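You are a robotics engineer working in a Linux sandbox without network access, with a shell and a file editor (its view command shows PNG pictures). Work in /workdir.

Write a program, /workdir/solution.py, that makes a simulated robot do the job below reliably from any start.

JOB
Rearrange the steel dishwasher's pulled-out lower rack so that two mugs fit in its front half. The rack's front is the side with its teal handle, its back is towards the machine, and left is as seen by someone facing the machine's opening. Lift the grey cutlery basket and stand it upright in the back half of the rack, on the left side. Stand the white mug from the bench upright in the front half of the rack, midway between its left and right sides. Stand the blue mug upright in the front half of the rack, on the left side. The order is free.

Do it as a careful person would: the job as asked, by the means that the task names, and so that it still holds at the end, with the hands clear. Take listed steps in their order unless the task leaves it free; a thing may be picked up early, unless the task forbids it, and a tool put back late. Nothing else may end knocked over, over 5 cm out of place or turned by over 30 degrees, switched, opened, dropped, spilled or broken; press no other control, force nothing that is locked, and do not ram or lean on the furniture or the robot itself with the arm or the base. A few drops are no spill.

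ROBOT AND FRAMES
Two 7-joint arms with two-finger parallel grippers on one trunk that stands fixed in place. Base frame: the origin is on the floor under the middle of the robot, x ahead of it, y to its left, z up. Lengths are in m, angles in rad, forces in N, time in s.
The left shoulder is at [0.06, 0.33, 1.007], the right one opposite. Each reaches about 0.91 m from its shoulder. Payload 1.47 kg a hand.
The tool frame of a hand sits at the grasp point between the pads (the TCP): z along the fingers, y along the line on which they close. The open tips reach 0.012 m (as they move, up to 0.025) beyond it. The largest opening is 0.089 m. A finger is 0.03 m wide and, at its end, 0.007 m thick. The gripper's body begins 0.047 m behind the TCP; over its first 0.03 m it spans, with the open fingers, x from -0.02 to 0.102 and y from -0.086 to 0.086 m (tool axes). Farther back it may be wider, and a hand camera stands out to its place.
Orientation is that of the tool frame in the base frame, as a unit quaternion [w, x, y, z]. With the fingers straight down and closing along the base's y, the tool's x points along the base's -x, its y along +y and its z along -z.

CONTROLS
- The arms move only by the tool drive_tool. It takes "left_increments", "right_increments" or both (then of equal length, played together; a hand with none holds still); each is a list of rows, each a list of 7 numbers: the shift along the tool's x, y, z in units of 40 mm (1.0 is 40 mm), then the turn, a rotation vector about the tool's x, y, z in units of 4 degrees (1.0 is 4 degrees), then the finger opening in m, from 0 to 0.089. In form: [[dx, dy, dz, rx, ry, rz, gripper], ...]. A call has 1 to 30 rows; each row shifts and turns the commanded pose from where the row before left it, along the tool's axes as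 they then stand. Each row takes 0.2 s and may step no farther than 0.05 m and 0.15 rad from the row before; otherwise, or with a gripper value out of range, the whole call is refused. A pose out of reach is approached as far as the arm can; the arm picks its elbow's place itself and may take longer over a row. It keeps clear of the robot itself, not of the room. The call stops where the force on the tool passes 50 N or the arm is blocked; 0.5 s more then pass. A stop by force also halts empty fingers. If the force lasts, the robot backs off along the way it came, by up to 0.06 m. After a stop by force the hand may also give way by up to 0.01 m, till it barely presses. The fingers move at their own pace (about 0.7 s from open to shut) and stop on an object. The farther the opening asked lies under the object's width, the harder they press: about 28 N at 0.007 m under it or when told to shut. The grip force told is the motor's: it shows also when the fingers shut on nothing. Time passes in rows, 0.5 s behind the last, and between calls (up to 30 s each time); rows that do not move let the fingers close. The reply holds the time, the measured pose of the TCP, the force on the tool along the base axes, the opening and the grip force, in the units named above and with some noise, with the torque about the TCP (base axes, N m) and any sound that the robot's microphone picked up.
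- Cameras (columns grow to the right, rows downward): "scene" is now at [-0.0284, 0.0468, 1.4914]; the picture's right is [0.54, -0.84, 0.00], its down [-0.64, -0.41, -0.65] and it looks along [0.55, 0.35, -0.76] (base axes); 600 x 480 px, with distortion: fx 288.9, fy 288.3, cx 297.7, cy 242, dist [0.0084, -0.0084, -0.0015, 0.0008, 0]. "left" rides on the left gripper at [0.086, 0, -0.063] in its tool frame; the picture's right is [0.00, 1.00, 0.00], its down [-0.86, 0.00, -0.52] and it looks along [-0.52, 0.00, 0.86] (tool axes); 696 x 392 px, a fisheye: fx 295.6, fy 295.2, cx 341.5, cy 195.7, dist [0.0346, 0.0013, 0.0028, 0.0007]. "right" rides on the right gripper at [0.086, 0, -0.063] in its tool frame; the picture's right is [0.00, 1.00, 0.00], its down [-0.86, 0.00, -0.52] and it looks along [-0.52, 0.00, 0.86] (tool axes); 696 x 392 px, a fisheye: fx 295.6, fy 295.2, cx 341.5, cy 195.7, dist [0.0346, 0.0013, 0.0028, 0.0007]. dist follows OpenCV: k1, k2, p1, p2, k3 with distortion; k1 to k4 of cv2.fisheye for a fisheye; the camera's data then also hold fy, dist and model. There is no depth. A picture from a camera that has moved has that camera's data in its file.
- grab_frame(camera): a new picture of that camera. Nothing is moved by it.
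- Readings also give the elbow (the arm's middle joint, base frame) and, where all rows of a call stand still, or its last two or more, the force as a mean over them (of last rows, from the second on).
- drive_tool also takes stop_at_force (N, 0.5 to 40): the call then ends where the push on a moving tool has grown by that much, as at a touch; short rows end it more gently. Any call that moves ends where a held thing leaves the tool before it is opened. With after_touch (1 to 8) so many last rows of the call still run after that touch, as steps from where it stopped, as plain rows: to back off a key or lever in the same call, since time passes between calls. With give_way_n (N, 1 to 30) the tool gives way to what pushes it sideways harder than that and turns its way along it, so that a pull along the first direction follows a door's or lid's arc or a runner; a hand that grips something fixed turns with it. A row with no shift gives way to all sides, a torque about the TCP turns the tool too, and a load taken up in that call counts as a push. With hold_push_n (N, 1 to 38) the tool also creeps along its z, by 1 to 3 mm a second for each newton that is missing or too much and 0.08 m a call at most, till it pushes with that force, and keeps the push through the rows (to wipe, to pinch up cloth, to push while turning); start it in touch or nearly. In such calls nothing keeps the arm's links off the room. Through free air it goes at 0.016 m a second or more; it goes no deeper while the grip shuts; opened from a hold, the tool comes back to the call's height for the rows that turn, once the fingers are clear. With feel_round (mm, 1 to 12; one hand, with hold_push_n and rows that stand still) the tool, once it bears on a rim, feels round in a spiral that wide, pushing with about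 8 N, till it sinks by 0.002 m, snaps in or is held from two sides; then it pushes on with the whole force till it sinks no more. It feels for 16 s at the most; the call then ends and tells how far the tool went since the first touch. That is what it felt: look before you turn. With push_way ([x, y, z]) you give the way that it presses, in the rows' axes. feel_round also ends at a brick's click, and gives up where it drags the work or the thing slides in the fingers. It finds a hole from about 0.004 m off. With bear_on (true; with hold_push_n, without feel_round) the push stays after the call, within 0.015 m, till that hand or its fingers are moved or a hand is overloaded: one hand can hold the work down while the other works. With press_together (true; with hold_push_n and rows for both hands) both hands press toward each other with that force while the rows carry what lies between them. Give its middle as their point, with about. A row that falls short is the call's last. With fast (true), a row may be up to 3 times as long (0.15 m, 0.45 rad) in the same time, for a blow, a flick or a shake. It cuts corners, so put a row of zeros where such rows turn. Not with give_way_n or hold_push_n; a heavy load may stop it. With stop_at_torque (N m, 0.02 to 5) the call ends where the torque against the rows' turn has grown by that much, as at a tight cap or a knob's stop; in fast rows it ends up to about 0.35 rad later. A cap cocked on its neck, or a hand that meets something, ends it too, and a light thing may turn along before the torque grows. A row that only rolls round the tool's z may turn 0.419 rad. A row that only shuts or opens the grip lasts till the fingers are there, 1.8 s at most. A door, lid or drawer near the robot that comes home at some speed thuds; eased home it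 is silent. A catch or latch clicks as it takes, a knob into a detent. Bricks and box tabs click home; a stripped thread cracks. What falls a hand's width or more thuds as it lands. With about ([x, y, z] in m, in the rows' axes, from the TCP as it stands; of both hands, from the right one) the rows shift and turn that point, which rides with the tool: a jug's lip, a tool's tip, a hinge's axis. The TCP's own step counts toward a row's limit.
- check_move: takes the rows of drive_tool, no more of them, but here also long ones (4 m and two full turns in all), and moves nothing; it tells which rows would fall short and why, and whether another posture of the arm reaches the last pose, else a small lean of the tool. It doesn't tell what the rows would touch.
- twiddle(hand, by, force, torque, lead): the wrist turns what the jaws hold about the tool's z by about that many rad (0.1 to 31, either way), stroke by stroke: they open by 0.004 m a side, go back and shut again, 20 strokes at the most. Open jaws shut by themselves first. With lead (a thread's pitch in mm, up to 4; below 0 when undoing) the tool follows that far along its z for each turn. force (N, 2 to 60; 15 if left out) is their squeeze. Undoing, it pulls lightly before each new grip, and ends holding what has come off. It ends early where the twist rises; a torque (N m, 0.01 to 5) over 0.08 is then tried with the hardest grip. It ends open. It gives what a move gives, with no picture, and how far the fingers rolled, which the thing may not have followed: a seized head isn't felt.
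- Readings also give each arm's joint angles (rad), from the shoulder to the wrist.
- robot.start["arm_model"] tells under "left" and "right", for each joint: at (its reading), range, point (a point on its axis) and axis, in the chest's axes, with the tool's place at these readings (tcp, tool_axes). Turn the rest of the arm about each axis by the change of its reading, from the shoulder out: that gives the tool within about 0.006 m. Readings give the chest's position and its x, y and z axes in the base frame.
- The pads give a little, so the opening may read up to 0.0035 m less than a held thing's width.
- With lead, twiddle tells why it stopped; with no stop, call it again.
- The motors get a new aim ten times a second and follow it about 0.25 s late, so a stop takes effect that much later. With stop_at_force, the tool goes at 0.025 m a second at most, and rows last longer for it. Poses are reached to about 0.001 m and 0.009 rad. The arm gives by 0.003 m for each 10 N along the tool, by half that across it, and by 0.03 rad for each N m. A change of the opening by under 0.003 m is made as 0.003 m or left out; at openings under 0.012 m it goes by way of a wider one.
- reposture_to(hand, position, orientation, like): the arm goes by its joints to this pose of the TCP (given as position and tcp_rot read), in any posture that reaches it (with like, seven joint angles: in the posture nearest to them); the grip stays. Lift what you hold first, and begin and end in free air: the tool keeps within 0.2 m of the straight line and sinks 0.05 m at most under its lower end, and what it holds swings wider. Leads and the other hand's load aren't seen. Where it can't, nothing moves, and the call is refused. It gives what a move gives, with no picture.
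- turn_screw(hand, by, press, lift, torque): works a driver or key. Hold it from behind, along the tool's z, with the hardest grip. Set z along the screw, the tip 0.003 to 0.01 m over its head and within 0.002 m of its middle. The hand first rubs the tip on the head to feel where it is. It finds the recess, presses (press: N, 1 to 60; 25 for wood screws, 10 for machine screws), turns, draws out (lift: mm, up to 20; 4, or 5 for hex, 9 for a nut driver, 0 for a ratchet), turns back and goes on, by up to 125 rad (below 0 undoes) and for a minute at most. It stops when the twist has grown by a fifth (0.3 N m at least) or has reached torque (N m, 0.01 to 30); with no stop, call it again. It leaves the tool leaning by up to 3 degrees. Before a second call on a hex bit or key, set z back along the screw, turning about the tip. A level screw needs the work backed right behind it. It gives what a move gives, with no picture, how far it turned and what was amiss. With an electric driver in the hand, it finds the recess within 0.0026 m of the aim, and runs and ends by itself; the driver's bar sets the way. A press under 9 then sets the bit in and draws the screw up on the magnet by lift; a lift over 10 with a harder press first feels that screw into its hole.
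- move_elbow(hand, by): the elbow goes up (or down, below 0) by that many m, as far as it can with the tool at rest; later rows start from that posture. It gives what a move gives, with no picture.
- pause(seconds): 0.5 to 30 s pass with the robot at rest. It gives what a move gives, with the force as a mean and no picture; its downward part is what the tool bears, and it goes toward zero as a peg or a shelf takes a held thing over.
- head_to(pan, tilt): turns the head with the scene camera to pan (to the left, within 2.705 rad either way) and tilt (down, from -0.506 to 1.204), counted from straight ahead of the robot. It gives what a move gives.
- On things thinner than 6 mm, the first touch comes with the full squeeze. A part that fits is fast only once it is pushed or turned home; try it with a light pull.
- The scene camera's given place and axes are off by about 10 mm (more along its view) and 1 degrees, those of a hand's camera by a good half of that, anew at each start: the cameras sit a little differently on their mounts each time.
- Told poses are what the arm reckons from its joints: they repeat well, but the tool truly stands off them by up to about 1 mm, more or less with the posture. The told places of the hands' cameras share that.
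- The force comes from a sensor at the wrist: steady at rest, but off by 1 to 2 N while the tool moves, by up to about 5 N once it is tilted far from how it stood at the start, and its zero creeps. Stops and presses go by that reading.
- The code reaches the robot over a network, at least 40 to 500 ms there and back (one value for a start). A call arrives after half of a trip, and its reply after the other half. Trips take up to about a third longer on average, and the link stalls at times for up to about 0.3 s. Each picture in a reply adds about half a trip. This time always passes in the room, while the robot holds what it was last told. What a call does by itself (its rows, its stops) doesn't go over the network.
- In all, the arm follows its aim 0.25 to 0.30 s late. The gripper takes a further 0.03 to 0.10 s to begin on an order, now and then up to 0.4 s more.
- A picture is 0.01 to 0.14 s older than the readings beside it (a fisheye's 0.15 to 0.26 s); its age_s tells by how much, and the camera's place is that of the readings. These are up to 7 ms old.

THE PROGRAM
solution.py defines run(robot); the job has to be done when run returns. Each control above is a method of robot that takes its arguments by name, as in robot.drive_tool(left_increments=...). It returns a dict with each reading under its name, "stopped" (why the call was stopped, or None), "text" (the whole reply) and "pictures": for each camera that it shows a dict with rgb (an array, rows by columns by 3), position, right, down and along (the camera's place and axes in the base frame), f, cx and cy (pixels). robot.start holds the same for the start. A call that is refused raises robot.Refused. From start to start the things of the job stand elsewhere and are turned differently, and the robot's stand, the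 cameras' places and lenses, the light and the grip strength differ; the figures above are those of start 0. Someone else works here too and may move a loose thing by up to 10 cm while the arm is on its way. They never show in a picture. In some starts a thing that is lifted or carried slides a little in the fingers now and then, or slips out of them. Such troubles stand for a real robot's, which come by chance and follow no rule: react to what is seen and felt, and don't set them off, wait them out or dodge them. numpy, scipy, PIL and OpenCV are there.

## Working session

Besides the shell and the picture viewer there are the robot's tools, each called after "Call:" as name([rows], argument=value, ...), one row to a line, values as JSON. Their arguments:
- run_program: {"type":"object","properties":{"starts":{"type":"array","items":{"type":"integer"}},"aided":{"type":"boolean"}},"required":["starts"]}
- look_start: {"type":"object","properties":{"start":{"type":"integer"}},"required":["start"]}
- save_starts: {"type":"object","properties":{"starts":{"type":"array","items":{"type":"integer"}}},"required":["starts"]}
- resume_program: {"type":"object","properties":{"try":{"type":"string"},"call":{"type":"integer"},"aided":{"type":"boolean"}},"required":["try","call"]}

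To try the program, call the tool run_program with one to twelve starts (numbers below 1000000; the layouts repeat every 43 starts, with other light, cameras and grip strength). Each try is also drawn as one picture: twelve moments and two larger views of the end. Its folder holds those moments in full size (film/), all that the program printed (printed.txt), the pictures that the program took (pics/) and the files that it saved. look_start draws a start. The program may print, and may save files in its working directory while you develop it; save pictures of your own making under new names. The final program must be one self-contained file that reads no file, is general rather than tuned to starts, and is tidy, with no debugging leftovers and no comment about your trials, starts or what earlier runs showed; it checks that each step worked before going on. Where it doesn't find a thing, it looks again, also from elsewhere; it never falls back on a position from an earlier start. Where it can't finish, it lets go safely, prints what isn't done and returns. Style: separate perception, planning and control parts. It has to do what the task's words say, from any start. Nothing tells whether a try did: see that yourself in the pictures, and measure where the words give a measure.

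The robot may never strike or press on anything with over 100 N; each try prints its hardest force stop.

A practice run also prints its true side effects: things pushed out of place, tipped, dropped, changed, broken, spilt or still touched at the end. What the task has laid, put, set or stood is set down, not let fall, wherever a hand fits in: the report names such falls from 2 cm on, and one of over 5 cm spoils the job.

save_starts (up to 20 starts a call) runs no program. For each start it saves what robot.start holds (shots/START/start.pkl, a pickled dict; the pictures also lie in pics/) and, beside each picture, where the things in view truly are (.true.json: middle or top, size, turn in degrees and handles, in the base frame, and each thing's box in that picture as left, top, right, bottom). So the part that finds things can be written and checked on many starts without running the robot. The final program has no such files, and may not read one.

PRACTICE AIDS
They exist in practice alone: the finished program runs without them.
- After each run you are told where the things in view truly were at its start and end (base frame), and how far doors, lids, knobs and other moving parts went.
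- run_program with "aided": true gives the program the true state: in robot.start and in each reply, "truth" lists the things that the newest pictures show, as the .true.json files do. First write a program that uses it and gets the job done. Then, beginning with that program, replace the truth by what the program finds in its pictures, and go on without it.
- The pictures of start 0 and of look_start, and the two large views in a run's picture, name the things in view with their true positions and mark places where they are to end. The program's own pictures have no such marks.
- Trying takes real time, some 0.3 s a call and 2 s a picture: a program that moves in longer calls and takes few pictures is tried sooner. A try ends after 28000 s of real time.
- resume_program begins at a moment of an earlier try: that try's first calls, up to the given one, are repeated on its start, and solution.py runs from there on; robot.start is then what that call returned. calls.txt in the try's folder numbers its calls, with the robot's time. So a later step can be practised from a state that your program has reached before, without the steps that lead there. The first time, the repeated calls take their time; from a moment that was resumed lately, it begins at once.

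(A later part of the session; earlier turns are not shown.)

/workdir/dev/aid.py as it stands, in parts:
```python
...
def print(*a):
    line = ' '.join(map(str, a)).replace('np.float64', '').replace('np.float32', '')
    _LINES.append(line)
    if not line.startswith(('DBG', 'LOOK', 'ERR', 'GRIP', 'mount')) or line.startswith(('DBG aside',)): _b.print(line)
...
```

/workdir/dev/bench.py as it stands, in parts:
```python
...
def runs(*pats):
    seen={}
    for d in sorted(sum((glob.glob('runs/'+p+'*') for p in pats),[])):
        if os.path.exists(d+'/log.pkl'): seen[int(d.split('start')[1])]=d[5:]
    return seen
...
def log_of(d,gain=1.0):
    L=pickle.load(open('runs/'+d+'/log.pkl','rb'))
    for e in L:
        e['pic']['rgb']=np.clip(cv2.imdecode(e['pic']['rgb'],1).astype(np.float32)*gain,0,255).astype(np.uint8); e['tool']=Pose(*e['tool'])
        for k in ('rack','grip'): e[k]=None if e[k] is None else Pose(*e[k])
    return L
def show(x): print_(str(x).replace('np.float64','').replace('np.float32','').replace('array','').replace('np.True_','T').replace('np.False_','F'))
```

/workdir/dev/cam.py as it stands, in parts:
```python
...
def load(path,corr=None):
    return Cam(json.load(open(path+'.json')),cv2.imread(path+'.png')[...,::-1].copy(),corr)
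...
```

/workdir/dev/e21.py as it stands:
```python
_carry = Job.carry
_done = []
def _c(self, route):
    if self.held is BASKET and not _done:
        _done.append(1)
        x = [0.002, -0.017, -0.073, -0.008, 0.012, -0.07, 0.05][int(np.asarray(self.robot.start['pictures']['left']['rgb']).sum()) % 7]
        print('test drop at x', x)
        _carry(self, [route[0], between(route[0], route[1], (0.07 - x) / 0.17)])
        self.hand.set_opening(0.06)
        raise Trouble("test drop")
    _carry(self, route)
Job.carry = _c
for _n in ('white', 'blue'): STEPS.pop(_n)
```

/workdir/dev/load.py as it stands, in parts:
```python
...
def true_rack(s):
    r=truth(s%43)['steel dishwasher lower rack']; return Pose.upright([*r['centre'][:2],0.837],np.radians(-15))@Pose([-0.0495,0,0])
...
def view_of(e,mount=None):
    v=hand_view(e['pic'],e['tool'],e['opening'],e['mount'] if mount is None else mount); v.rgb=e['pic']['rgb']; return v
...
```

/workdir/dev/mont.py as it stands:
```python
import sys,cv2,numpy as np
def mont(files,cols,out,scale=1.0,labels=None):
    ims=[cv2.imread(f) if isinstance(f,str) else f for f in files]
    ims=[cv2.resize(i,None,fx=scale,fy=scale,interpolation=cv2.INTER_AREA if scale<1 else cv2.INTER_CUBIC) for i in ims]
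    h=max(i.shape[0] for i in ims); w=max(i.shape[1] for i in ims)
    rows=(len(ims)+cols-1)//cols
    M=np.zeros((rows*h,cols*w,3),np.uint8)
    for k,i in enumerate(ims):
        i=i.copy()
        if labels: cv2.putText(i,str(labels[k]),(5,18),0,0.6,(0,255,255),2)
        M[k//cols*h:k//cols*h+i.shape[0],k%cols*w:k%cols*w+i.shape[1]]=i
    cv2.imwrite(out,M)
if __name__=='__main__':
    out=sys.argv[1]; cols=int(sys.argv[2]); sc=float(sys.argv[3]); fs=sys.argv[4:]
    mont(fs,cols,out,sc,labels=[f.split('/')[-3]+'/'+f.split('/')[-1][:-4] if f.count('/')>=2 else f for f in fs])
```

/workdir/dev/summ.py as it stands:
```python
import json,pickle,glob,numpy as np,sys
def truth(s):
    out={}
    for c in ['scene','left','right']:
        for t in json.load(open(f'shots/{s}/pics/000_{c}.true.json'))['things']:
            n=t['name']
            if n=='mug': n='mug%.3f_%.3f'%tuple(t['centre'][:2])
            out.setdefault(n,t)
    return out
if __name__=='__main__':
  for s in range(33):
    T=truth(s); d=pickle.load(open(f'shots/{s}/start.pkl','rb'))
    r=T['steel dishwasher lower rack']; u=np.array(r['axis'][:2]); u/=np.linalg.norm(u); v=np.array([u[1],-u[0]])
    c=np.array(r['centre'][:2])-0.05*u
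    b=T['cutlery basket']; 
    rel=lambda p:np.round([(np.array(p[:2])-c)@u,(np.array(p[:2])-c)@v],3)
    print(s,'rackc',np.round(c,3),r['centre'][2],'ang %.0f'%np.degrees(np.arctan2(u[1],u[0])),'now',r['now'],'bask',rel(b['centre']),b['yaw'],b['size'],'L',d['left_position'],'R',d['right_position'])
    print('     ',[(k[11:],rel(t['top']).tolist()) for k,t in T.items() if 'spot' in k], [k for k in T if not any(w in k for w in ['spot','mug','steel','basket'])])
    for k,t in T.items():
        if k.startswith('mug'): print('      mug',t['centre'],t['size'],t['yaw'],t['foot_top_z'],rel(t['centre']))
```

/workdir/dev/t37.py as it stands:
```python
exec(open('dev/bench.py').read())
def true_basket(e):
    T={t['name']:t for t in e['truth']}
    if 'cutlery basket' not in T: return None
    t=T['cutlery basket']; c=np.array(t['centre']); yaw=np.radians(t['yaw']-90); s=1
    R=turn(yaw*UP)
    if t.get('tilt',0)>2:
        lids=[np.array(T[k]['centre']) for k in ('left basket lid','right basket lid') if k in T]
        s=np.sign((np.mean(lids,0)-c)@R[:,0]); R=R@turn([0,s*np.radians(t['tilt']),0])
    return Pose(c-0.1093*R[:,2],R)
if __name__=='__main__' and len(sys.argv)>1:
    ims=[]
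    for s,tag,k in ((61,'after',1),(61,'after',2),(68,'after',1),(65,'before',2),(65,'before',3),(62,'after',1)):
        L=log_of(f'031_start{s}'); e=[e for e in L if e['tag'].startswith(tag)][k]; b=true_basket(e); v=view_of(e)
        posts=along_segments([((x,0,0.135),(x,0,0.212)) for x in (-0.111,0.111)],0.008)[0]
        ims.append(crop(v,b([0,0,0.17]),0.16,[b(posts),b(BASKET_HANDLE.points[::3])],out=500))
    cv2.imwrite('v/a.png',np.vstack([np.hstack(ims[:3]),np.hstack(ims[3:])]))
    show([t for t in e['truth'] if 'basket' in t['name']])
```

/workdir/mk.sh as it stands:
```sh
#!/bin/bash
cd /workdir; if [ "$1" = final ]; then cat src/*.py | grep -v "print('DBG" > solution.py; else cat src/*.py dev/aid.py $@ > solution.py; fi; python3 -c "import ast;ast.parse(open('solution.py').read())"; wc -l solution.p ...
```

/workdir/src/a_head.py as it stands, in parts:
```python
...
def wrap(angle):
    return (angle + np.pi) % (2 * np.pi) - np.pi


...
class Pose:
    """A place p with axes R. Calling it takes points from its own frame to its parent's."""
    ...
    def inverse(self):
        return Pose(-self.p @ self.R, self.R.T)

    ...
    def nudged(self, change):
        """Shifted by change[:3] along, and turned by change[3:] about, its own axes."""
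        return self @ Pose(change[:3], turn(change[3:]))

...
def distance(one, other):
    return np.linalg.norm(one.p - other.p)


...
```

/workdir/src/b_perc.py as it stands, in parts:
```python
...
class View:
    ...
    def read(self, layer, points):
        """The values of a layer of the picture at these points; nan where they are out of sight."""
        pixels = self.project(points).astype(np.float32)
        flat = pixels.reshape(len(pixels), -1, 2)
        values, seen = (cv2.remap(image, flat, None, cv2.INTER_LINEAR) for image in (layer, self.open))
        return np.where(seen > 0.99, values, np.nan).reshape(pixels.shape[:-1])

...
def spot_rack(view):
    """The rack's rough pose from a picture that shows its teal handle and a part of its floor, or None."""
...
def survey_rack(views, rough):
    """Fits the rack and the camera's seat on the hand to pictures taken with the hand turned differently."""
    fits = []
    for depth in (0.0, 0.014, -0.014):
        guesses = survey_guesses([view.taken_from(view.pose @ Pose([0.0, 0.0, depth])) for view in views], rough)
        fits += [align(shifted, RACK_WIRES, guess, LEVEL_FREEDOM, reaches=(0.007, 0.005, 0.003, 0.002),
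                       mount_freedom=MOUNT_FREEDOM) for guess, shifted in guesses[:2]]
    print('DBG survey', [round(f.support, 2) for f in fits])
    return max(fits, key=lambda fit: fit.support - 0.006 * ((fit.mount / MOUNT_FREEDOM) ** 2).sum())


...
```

```bash
cd /workdir && export OMP_NUM_THREADS=1 OPENBLAS_NUM_THREADS=1 && sed -i 's/fit.support - 0.006 \* /fit.support - 0.008 * /' src/b_perc.py && cat > dev/t53.py <<'EOF'
exec(open('dev/t37.py').read().split("if __name__")[0])
def one(d):
    s=int(d.split('start')[1]); t=true_rack(s); out=[]; rng=np.random.default_rng(s+2000); L=log_of(d)
    e=[e for e in L if e['tag'].startswith('find_rack')][-1]
    m=next(e['mount'] for e in L if abs(e['mount']).sum()>0)
    if d=='033_start61': m=np.array([0.0062,0.0024,0.0028,0.0014,0.0127,0.0017])
    for sig in (1,1,1.6,1.6):
        v=view_of(e); new=rng.normal(size=6)*sig*np.array([.0038,.0038,.0067,.0067,.0067,.0067])
        v.told=v.told.nudged(m)@Pose().nudged(new).inverse(); v.pose=v.told
        r=spot_rack(v)
        out.append((d,sig,(1000*new).round(),LOG[-1][1:],None if r is None else (round(distance(r,t),3),round(np.degrees(wrap(r.yaw-t.yaw)),1))))
    return out
D=list(runs('026','027','028','029','030','031','032','033').values())
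with Pool(2) as p: R=sum(p.map(one,D),[])
show(len(R))
for r in R:
    if r[4] is None or r[4][0]>0.03 or abs(r[4][1])>2.5: show(r)
EOF
python3 dev/t53.py; ./mk.sh dev/e21.py
```

```text
204
('027_start25', 1.6, ([ -4.,   8., -18.,  -4., -15.,   2.]), ((0.23), (0.1)), ((0.037), (0.0)))
('027_start66', 1.6, ([ -1.,   7.,  -5., -25.,   5.,   5.]), ((0.23), (0.1)), ((0.037), (0.0)))
('028_start45', 1.6, ([  5.,   8., -21., -11.,   4.,   3.]), ((0.17), (0.07)), ((0.036), (1.0)))
('029_start49', 1.6, ([ 2., -8., -8., 31.,  9., 16.]), ((0.26), (0.06)), ((0.031), (1.0)))
('029_start52', 1.6, ([  2.,  -1., -34.,  -7.,  -5.,   1.]), ((0.2), (0.1)), ((0.031), (1.0)))
('033_start61', 1.6, ([  4.,  10.,  -8., -15., -12.,  10.]), ((0.23), (0.11)), ((0.04), (1.0)))
('031_start68', 1.6, ([  4.,   3.,  -8., -20.,  -3.,   1.]), ((0.22), (0.07)), ((0.031), (1.0)))
1429 solution.py
```

Call:
run_program(starts=[55,61,87,90,92,93], aided=true)

```text
start 55: the program ran to its end; ended at 230 s after 153 calls; force stops 0; side effects: none; picture: runs/034_start55/film.png
truly, at the start (base frame, m): cutlery basket middle [0.414, 0.804, 0.946], turned 75.0 degrees; lower rack back left spot top [0.174, 0.678, 0.837], turned 75.0 degrees; mug middle [0.424, 0.253, 0.757], turned -158.0 degrees; mug middle [0.488, 0.087, 0.757], turned 63.0 degrees; lower rack front left spot top [0.367, 0.627, 0.837], turned 75.0 degrees; left basket lid middle [0.401, 0.757, 0.965], turned to -0.0 degrees (shut 0.0, open 86.0); steel dishwasher lower rack middle [0.358, 0.79, 0.88], slid to 0.525 (shut 0.0, open 0.525); right basket lid middle [0.426, 0.851, 0.965], turned to -0.0 degrees (shut 0.0, open 86.0); steel dishwasher door middle [0.384, 0.783, 0.764], turned to 90.0 degrees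 (shut 0.0, open 90.0); steel dishwasher salt cap middle [-0.067, 0.727, 0.778], turned 90.0 degrees
truly, at the end (base frame, m): cutlery basket middle [0.174, 0.683, 0.946], turned 75.0 degrees; mug middle [0.424, 0.253, 0.757], turned -158.0 degrees; lower rack front middle spot top [0.406, 0.777, 0.837], turned 75.0 degrees; mug middle [0.488, 0.087, 0.757], turned 63.0 degrees; lower rack front left spot top [0.366, 0.627, 0.837], turned 75.0 degrees; steel dishwasher cover release key middle [0.598, 0.635, 0.812], slid to -0.0 (shut 0.0, open 0.002); left basket lid middle [0.161, 0.636, 0.965], turned to -0.0 degrees (shut 0.0, open 86.0)
truly, parts that move: left basket lid turns from 0 (shut) to 86 (open) degrees: -0 at the start, -0 to -0 on the way, -0 at the end; steel dishwasher lower rack slides from 0 (shut) to 525 (open) mm: 525 at the start, 524.2 to 525 on the way, 524.2 at the end; right basket lid turns from 0 (shut) to 86 (open) degrees: -0 at the start, -0 to -0 on the way, -0 at the end; steel dishwasher door turns from 0 (shut) to 90 (open) degrees: 90 at the start, 90 to 90 on the way, 90 at the end; steel dishwasher cover release key slides from 0 (shut) to 2 (open) mm: -0 at the start, -0 to -0 on the way, -0 at the end; steel dishwasher tablet cover slides from 0 (shut) to 66 (open) mm: 66 at the start, 66 to 66 on the way, 66 at the end; steel dishwasher upper rack slides from 0 (shut) to 440 (open) mm: 0 at the start, 0 to 0 on the way, 0 at the end; steel dishwasher upper spray arm turns from 0 (shut) to 360 (open) degrees: -0 at the start, -0 to -0 on the way, -0 at the end
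test drop at x 0.002
basket: test drop

start 61: the program ran to its end; ended at 184 s after 149 calls; force stops 0; side effects: none; picture: runs/034_start61/film.png
truly, at the start (base frame, m): cutlery basket middle [0.414, 0.754, 0.946], turned 75.0 degrees; lower rack back left spot top [0.173, 0.628, 0.837], turned 75.0 degrees; mug middle [0.422, 0.345, 0.757], turned -45.0 degrees; mug middle [0.421, 0.151, 0.757], turned -171.0 degrees; lower rack front left spot top [0.367, 0.577, 0.837], turned 75.0 degrees; left basket lid middle [0.401, 0.707, 0.965], turned to -0.0 degrees (shut 0.0, open 86.0); right basket lid middle [0.426, 0.801, 0.965], turned to -0.0 degrees (shut 0.0, open 86.0); steel dishwasher lower rack middle [0.357, 0.74, 0.88], slid to 0.525 (shut 0.0, open 0.525); steel dishwasher upper rack middle [-0.155, 0.826, 1.185], slid to 0.0 (shut 0.0, open 0.44); front cup shelf middle [-0.026, 1.011, 1.246], turned to -0.0 degrees (shut 0.0, open 95.0); used tumbler middle [0.565, 0.182, 0.756], turned 90.0 degrees
truly, at the end (base frame, m): cutlery basket middle [0.174, 0.634, 0.946], turned 75.0 degrees; mug middle [0.422, 0.345, 0.757], turned -45.0 degrees; lower rack front middle spot top [0.406, 0.727, 0.837], turned 75.0 degrees; mug middle [0.421, 0.151, 0.757], turned -171.0 degrees; lower rack front left spot top [0.366, 0.577, 0.837], turned 75.0 degrees; steel dishwasher cover release key middle [0.597, 0.585, 0.812], slid to -0.0 (shut 0.0, open 0.002); left basket lid middle [0.162, 0.587, 0.965], turned to -0.0 degrees (shut 0.0, open 86.0); steel dishwasher lower rack middle [0.357, 0.74, 0.88], slid to 0.5244 (shut 0.0, open 0.525); steel dishwasher tablet cover middle [0.627, 0.697, 0.814], slid to 0.066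 (shut 0.0, open 0.066); right basket lid middle [0.187, 0.681, 0.965], turned to -0.0 degrees (shut 0.0, open 86.0)
truly, parts that move: left basket lid turns from 0 (shut) to 86 (open) degrees: -0 at the start, -0 to -0 on the way, -0 at the end; right basket lid turns from 0 (shut) to 86 (open) degrees: -0 at the start, -0 to -0 on the way, -0 at the end; steel dishwasher lower rack slides from 0 (shut) to 525 (open) mm: 525 at the start, 524.3 to 525 on the way, 524.4 at the end; steel dishwasher upper rack slides from 0 (shut) to 440 (open) mm: 0 at the start, 0 to 0 on the way, 0 at the end; front cup shelf turns from 0 (shut) to 95 (open) degrees: -0 at the start, -0 to -0 on the way, -0 at the end; steel dishwasher cover release key slides from 0 (shut) to 2 (open) mm: -0 at the start, -0 to -0 on the way, -0 at the end; steel dishwasher tablet cover slides from 0 (shut) to 66 (open) mm: 66 at the start, 66 to 66 on the way, 66 at the end; steel dishwasher door turns from 0 (shut) to 90 (open) degrees: 90 at the start, 90 to 90 on the way, 90 at the end
test drop at x -0.008
basket: test drop

start 87: the program ran to its end; ended at 210 s after 152 calls; force stops 0; side effects: none; picture: runs/034_start87/film.png
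truly, at the start (base frame, m): cutlery basket middle [0.414, 0.754, 0.946], turned 75.0 degrees; lower rack back left spot top [0.174, 0.628, 0.837], turned 75.0 degrees; mug middle [0.44, 0.307, 0.757], turned 44.0 degrees; lower rack front middle spot top [0.407, 0.727, 0.837], turned 75.0 degrees; mug middle [0.483, 0.003, 0.757], turned 176.0 degrees; lower rack front left spot top [0.367, 0.577, 0.837], turned 75.0 degrees; left basket lid middle [0.401, 0.707, 0.965], turned to -0.0 degrees (shut 0.0, open 86.0); steel dishwasher lower rack middle [0.358, 0.74, 0.88], slid to 0.525 (shut 0.0, open 0.525); right basket lid middle [0.426, 0.801, 0.965], turned to -0.0 degrees (shut 0.0, open 86.0); steel dishwasher door middle [0.384, 0.733, 0.764], turned to 90.0 degrees (shut 0.0, open 90.0); steel dishwasher salt cap middle [-0.067, 0.677, 0.778], turned 90.0 degrees
truly, at the end (base frame, m): cutlery basket middle [0.171, 0.633, 0.946], turned 75.0 degrees; mug middle [0.44, 0.307, 0.757], turned 44.0 degrees; lower rack front middle spot top [0.407, 0.727, 0.837], turned 75.0 degrees; mug middle [0.483, 0.003, 0.757], turned 176.0 degrees; lower rack front left spot top [0.367, 0.577, 0.837], turned 75.0 degrees; steel dishwasher cover release key middle [0.598, 0.585, 0.812], slid to -0.0 (shut 0.0, open 0.002); left basket lid middle [0.159, 0.586, 0.965], turned to -0.0 degrees (shut 0.0, open 86.0); steel dishwasher lower rack middle [0.358, 0.74, 0.88], slid to 0.525 (shut 0.0, open 0.525); steel dishwasher tablet cover middle [0.628, 0.697, 0.814], slid to 0.066 (shut 0.0, open 0.066); right basket lid middle [0.184, 0.68, 0.965], turned to -0.0 degrees (shut 0.0, open 86.0)
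truly, parts that move: left basket lid turns from 0 (shut) to 86 (open) degrees: -0 at the start, -0 to -0 on the way, -0 at the end; steel dishwasher lower rack slides from 0 (shut) to 525 (open) mm: 525 at the start, 525 to 525 on the way, 525 at the end; right basket lid turns from 0 (shut) to 86 (open) degrees: -0 at the start, -0 to -0 on the way, -0 at the end; steel dishwasher door turns from 0 (shut) to 90 (open) degrees: 90 at the start, 90 to 90 on the way, 90 at the end; steel dishwasher cover release key slides from 0 (shut) to 2 (open) mm: -0 at the start, -0 to -0 on the way, -0 at the end; steel dishwasher tablet cover slides from 0 (shut) to 66 (open) mm: 66 at the start, 66 to 66 on the way, 66 at the end
test drop at x 0.012
basket: test drop

start 90: the program ran to its end; ended at 197 s after 151 calls; force stops 0; side effects: none; picture: runs/034_start90/film.png
truly, at the start (base frame, m): cutlery basket middle [0.414, 0.754, 0.946], turned 75.0 degrees; lower rack back left spot top [0.173, 0.628, 0.837], turned 75.0 degrees; mug middle [0.424, 0.26, 0.757], turned -168.0 degrees; lower rack front middle spot top [0.406, 0.727, 0.837], turned 75.0 degrees; mug middle [0.484, 0.087, 0.757], turned 46.0 degrees; lower rack front left spot top [0.367, 0.577, 0.837], turned 75.0 degrees; left basket lid middle [0.401, 0.707, 0.965], turned to -0.0 degrees (shut 0.0, open 86.0); right basket lid middle [0.426, 0.801, 0.965], turned to -0.0 degrees (shut 0.0, open 86.0); steel dishwasher lower rack middle [0.357, 0.74, 0.88], slid to 0.525 (shut 0.0, open 0.525); steel dishwasher cover release key middle [0.597, 0.585, 0.812], slid to -0.0 (shut 0.0, open 0.002); steel dishwasher door middle [0.384, 0.733, 0.764], turned to 90.0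 degrees (shut 0.0, open 90.0); steel dishwasher tablet cover middle [0.627, 0.697, 0.814], slid to 0.066 (shut 0.0, open 0.066)
truly, at the end (base frame, m): cutlery basket middle [0.171, 0.634, 0.946], turned 75.0 degrees; mug middle [0.424, 0.26, 0.757], turned -168.0 degrees; lower rack front middle spot top [0.406, 0.727, 0.837], turned 75.0 degrees; mug middle [0.484, 0.087, 0.757], turned 46.0 degrees; lower rack front left spot top [0.366, 0.577, 0.837], turned 75.0 degrees; steel dishwasher cover release key middle [0.597, 0.585, 0.812], slid to -0.0 (shut 0.0, open 0.002); left basket lid middle [0.159, 0.587, 0.965], turned to -0.0 degrees (shut 0.0, open 86.0); steel dishwasher lower rack middle [0.357, 0.74, 0.88], slid to 0.524 (shut 0.0, open 0.525); steel dishwasher tablet cover middle [0.627, 0.697, 0.814], slid to 0.066 (shut 0.0, open 0.066); right basket lid middle [0.184, 0.681, 0.965], turned to -0.0 degrees (shut 0.0, open 86.0)
truly, parts that move: left basket lid turns from 0 (shut) to 86 (open) degrees: -0 at the start, -0 to -0 on the way, -0 at the end; right basket lid turns from 0 (shut) to 86 (open) degrees: -0 at the start, -0 to -0 on the way, -0 at the end; steel dishwasher lower rack slides from 0 (shut) to 525 (open) mm: 525 at the start, 524 to 525 on the way, 524 at the end; steel dishwasher cover release key slides from 0 (shut) to 2 (open) mm: -0 at the start, -0 to -0 on the way, -0 at the end; steel dishwasher door turns from 0 (shut) to 90 (open) degrees: 90 at the start, 90 to 90 on the way, 90 at the end; steel dishwasher tablet cover slides from 0 (shut) to 66 (open) mm: 66 at the start, 66 to 66 on the way, 66 at the end; steel dishwasher upper rack slides from 0 (shut) to 440 (open) mm: 0 at the start, 0 to 0 on the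 way, 0 at the end; front cup shelf turns from 0 (shut) to 95 (open) degrees: -0 at the start, -0 to -0 on the way, -0 at the end
test drop at x 0.002
basket: test drop

start 92: the program ran to its end; ended at 182 s after 150 calls; force stops 0; side effects: none; picture: runs/034_start92/film.png
truly, at the start (base frame, m): cutlery basket middle [0.414, 0.754, 0.946], turned 75.0 degrees; lower rack back left spot top [0.173, 0.628, 0.837], turned 75.0 degrees; mug middle [0.45, 0.289, 0.757], turned 6.0 degrees; lower rack front middle spot top [0.406, 0.727, 0.837], turned 75.0 degrees; mug middle [0.494, 0.126, 0.757], turned 97.0 degrees; lower rack front left spot top [0.367, 0.577, 0.837], turned 75.0 degrees; left basket lid middle [0.401, 0.707, 0.965], turned to -0.0 degrees (shut 0.0, open 86.0); steel dishwasher lower rack middle [0.357, 0.74, 0.88], slid to 0.525 (shut 0.0, open 0.525); right basket lid middle [0.426, 0.801, 0.965], turned to -0.0 degrees (shut 0.0, open 86.0); steel dishwasher upper rack middle [-0.155, 0.826, 1.185], slid to 0.0 (shut 0.0, open 0.44); steel dishwasher door middle [0.384, 0.733, 0.764], turned to 90.0 degrees (shut 0.0, open 90.0); steel dishwasher salt cap middle [-0.067, 0.677, 0.778], turned 90.0 degrees
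truly, at the end (base frame, m): cutlery basket middle [0.173, 0.632, 0.946], turned 75.0 degrees; mug middle [0.45, 0.289, 0.757], turned 6.0 degrees; lower rack front middle spot top [0.406, 0.727, 0.837], turned 75.0 degrees; mug middle [0.494, 0.126, 0.757], turned 97.0 degrees; lower rack front left spot top [0.366, 0.577, 0.837], turned 75.0 degrees; steel dishwasher cover release key middle [0.597, 0.585, 0.812], slid to -0.0 (shut 0.0, open 0.002); left basket lid middle [0.161, 0.585, 0.965], turned to -0.0 degrees (shut 0.0, open 86.0); steel dishwasher lower rack middle [0.357, 0.74, 0.88], slid to 0.5242 (shut 0.0, open 0.525); steel dishwasher tablet cover middle [0.627, 0.697, 0.814], slid to 0.066 (shut 0.0, open 0.066); right basket lid middle [0.185, 0.68, 0.965], turned to -0.0 degrees (shut 0.0, open 86.0); used tumbler middle [0.565, 0.272, 0.756], turned 90.0 degrees
truly, parts that move: left basket lid turns from 0 (shut) to 86 (open) degrees: -0 at the start, -0 to -0 on the way, -0 at the end; steel dishwasher lower rack slides from 0 (shut) to 525 (open) mm: 525 at the start, 524.2 to 525 on the way, 524.2 at the end; right basket lid turns from 0 (shut) to 86 (open) degrees: -0 at the start, -0 to -0 on the way, -0 at the end; steel dishwasher upper rack slides from 0 (shut) to 440 (open) mm: 0 at the start, 0 to 0 on the way, 0 at the end; steel dishwasher door turns from 0 (shut) to 90 (open) degrees: 90 at the start, 90 to 90 on the way, 90 at the end; steel dishwasher cover release key slides from 0 (shut) to 2 (open) mm: -0 at the start, -0 to -0 on the way, -0 at the end; steel dishwasher tablet cover slides from 0 (shut) to 66 (open) mm: 66 at the start, 66 to 66 on the way, 66 at the end; steel dishwasher upper spray arm turns from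 0 (shut) to 360 (open) degrees: -0 at the start, -0 to -0 on the way, -0 at the end
test drop at x -0.008
basket: test drop

start 93: the program ran to its end; ended at 183 s after 141 calls; force stops 0; side effects: none; picture: runs/034_start93/film.png
truly, at the start (base frame, m): cutlery basket middle [0.414, 0.854, 0.946], turned 75.0 degrees; lower rack back left spot top [0.174, 0.728, 0.837], turned 75.0 degrees; mug middle [0.427, 0.287, 0.757], turned 144.0 degrees; mug middle [0.5, 0.118, 0.757], turned 90.0 degrees; lower rack front left spot top [0.367, 0.677, 0.837], turned 75.0 degrees; left basket lid middle [0.401, 0.807, 0.965], turned to -0.0 degrees (shut 0.0, open 86.0); steel dishwasher lower rack middle [0.358, 0.84, 0.88], slid to 0.525 (shut 0.0, open 0.525); right basket lid middle [0.426, 0.901, 0.965], turned to -0.0 degrees (shut 0.0, open 86.0); dinner plate middle [0.532, -0.123, 0.735], turned 130.0 degrees; steel dishwasher door middle [0.384, 0.833, 0.764], turned to 90.0 degrees (shut 0.0, open 90.0); steel dishwasher salt cap middle [-0.067, 0.777, 0.778], turned 90.0 degrees; dinner plate middle [0.531, -0.124, 0.729], turned 110.0 degrees; dinner plate middle [0.53, -0.125, 0.722], turned 90.0 degrees; steel dishwasher upper rack middle [-0.155, 0.926, 1.185], slid to 0.0 (shut 0.0, open 0.44)
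truly, at the end (base frame, m): cutlery basket middle [0.174, 0.733, 0.946], turned 75.0 degrees; mug middle [0.427, 0.287, 0.757], turned 144.0 degrees; lower rack front middle spot top [0.406, 0.827, 0.837], turned 75.0 degrees; mug middle [0.5, 0.118, 0.757], turned 90.0 degrees; lower rack front left spot top [0.367, 0.677, 0.837], turned 75.0 degrees; steel dishwasher cover release key middle [0.598, 0.685, 0.812], slid to -0.0 (shut 0.0, open 0.002); used tumbler middle [0.585, 0.315, 0.756], turned 90.0 degrees
truly, parts that move: left basket lid turns from 0 (shut) to 86 (open) degrees: -0 at the start, -0 to -0 on the way, -0 at the end; steel dishwasher lower rack slides from 0 (shut) to 525 (open) mm: 525 at the start, 524.7 to 525 on the way, 524.7 at the end; right basket lid turns from 0 (shut) to 86 (open) degrees: -0 at the start, -0 to -0 on the way, -0 at the end; steel dishwasher door turns from 0 (shut) to 90 (open) degrees: 90 at the start, 90 to 90 on the way, 90 at the end; steel dishwasher upper rack slides from 0 (shut) to 440 (open) mm: 0 at the start, 0 to 0 on the way, 0 at the end; steel dishwasher cover release key slides from 0 (shut) to 2 (open) mm: -0 at the start, -0 to -0 on the way, -0 at the end; steel dishwasher tablet cover slides from 0 (shut) to 66 (open) mm: 66 at the start, 66 to 66 on the way, 66 at the end; front cup shelf turns from 0 (shut) to 95 (open) degrees: -0 at the start, -0 to -0 on the way, -0 at the end
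test drop at x 0.012
basket: test drop
```

```bash
cd /workdir && python3 - <<'EOF'
exec(open('dev/load.py').read())
T=truth(15)
t=true_rack(15)
for k,v in T.items():
    if 'spot' in k: print(k,v,t.inverse()(np.array(v.get('centre',v.get('top')))))
EOF
./mk.sh
```

```text
lower rack back left spot {'name': 'lower rack back left spot', 'top': [0.174, 0.628, 0.837], 'size': [0.184, 0.244], 'yaw': 75.0} [-0.0992 -0.1558  0.    ]
lower rack front left spot {'name': 'lower rack front left spot', 'top': [0.367, 0.577, 0.837], 'size': [0.184, 0.244], 'yaw': 75.0} [ 0.1004 -0.1551  0.    ]
1416 solution.py
```

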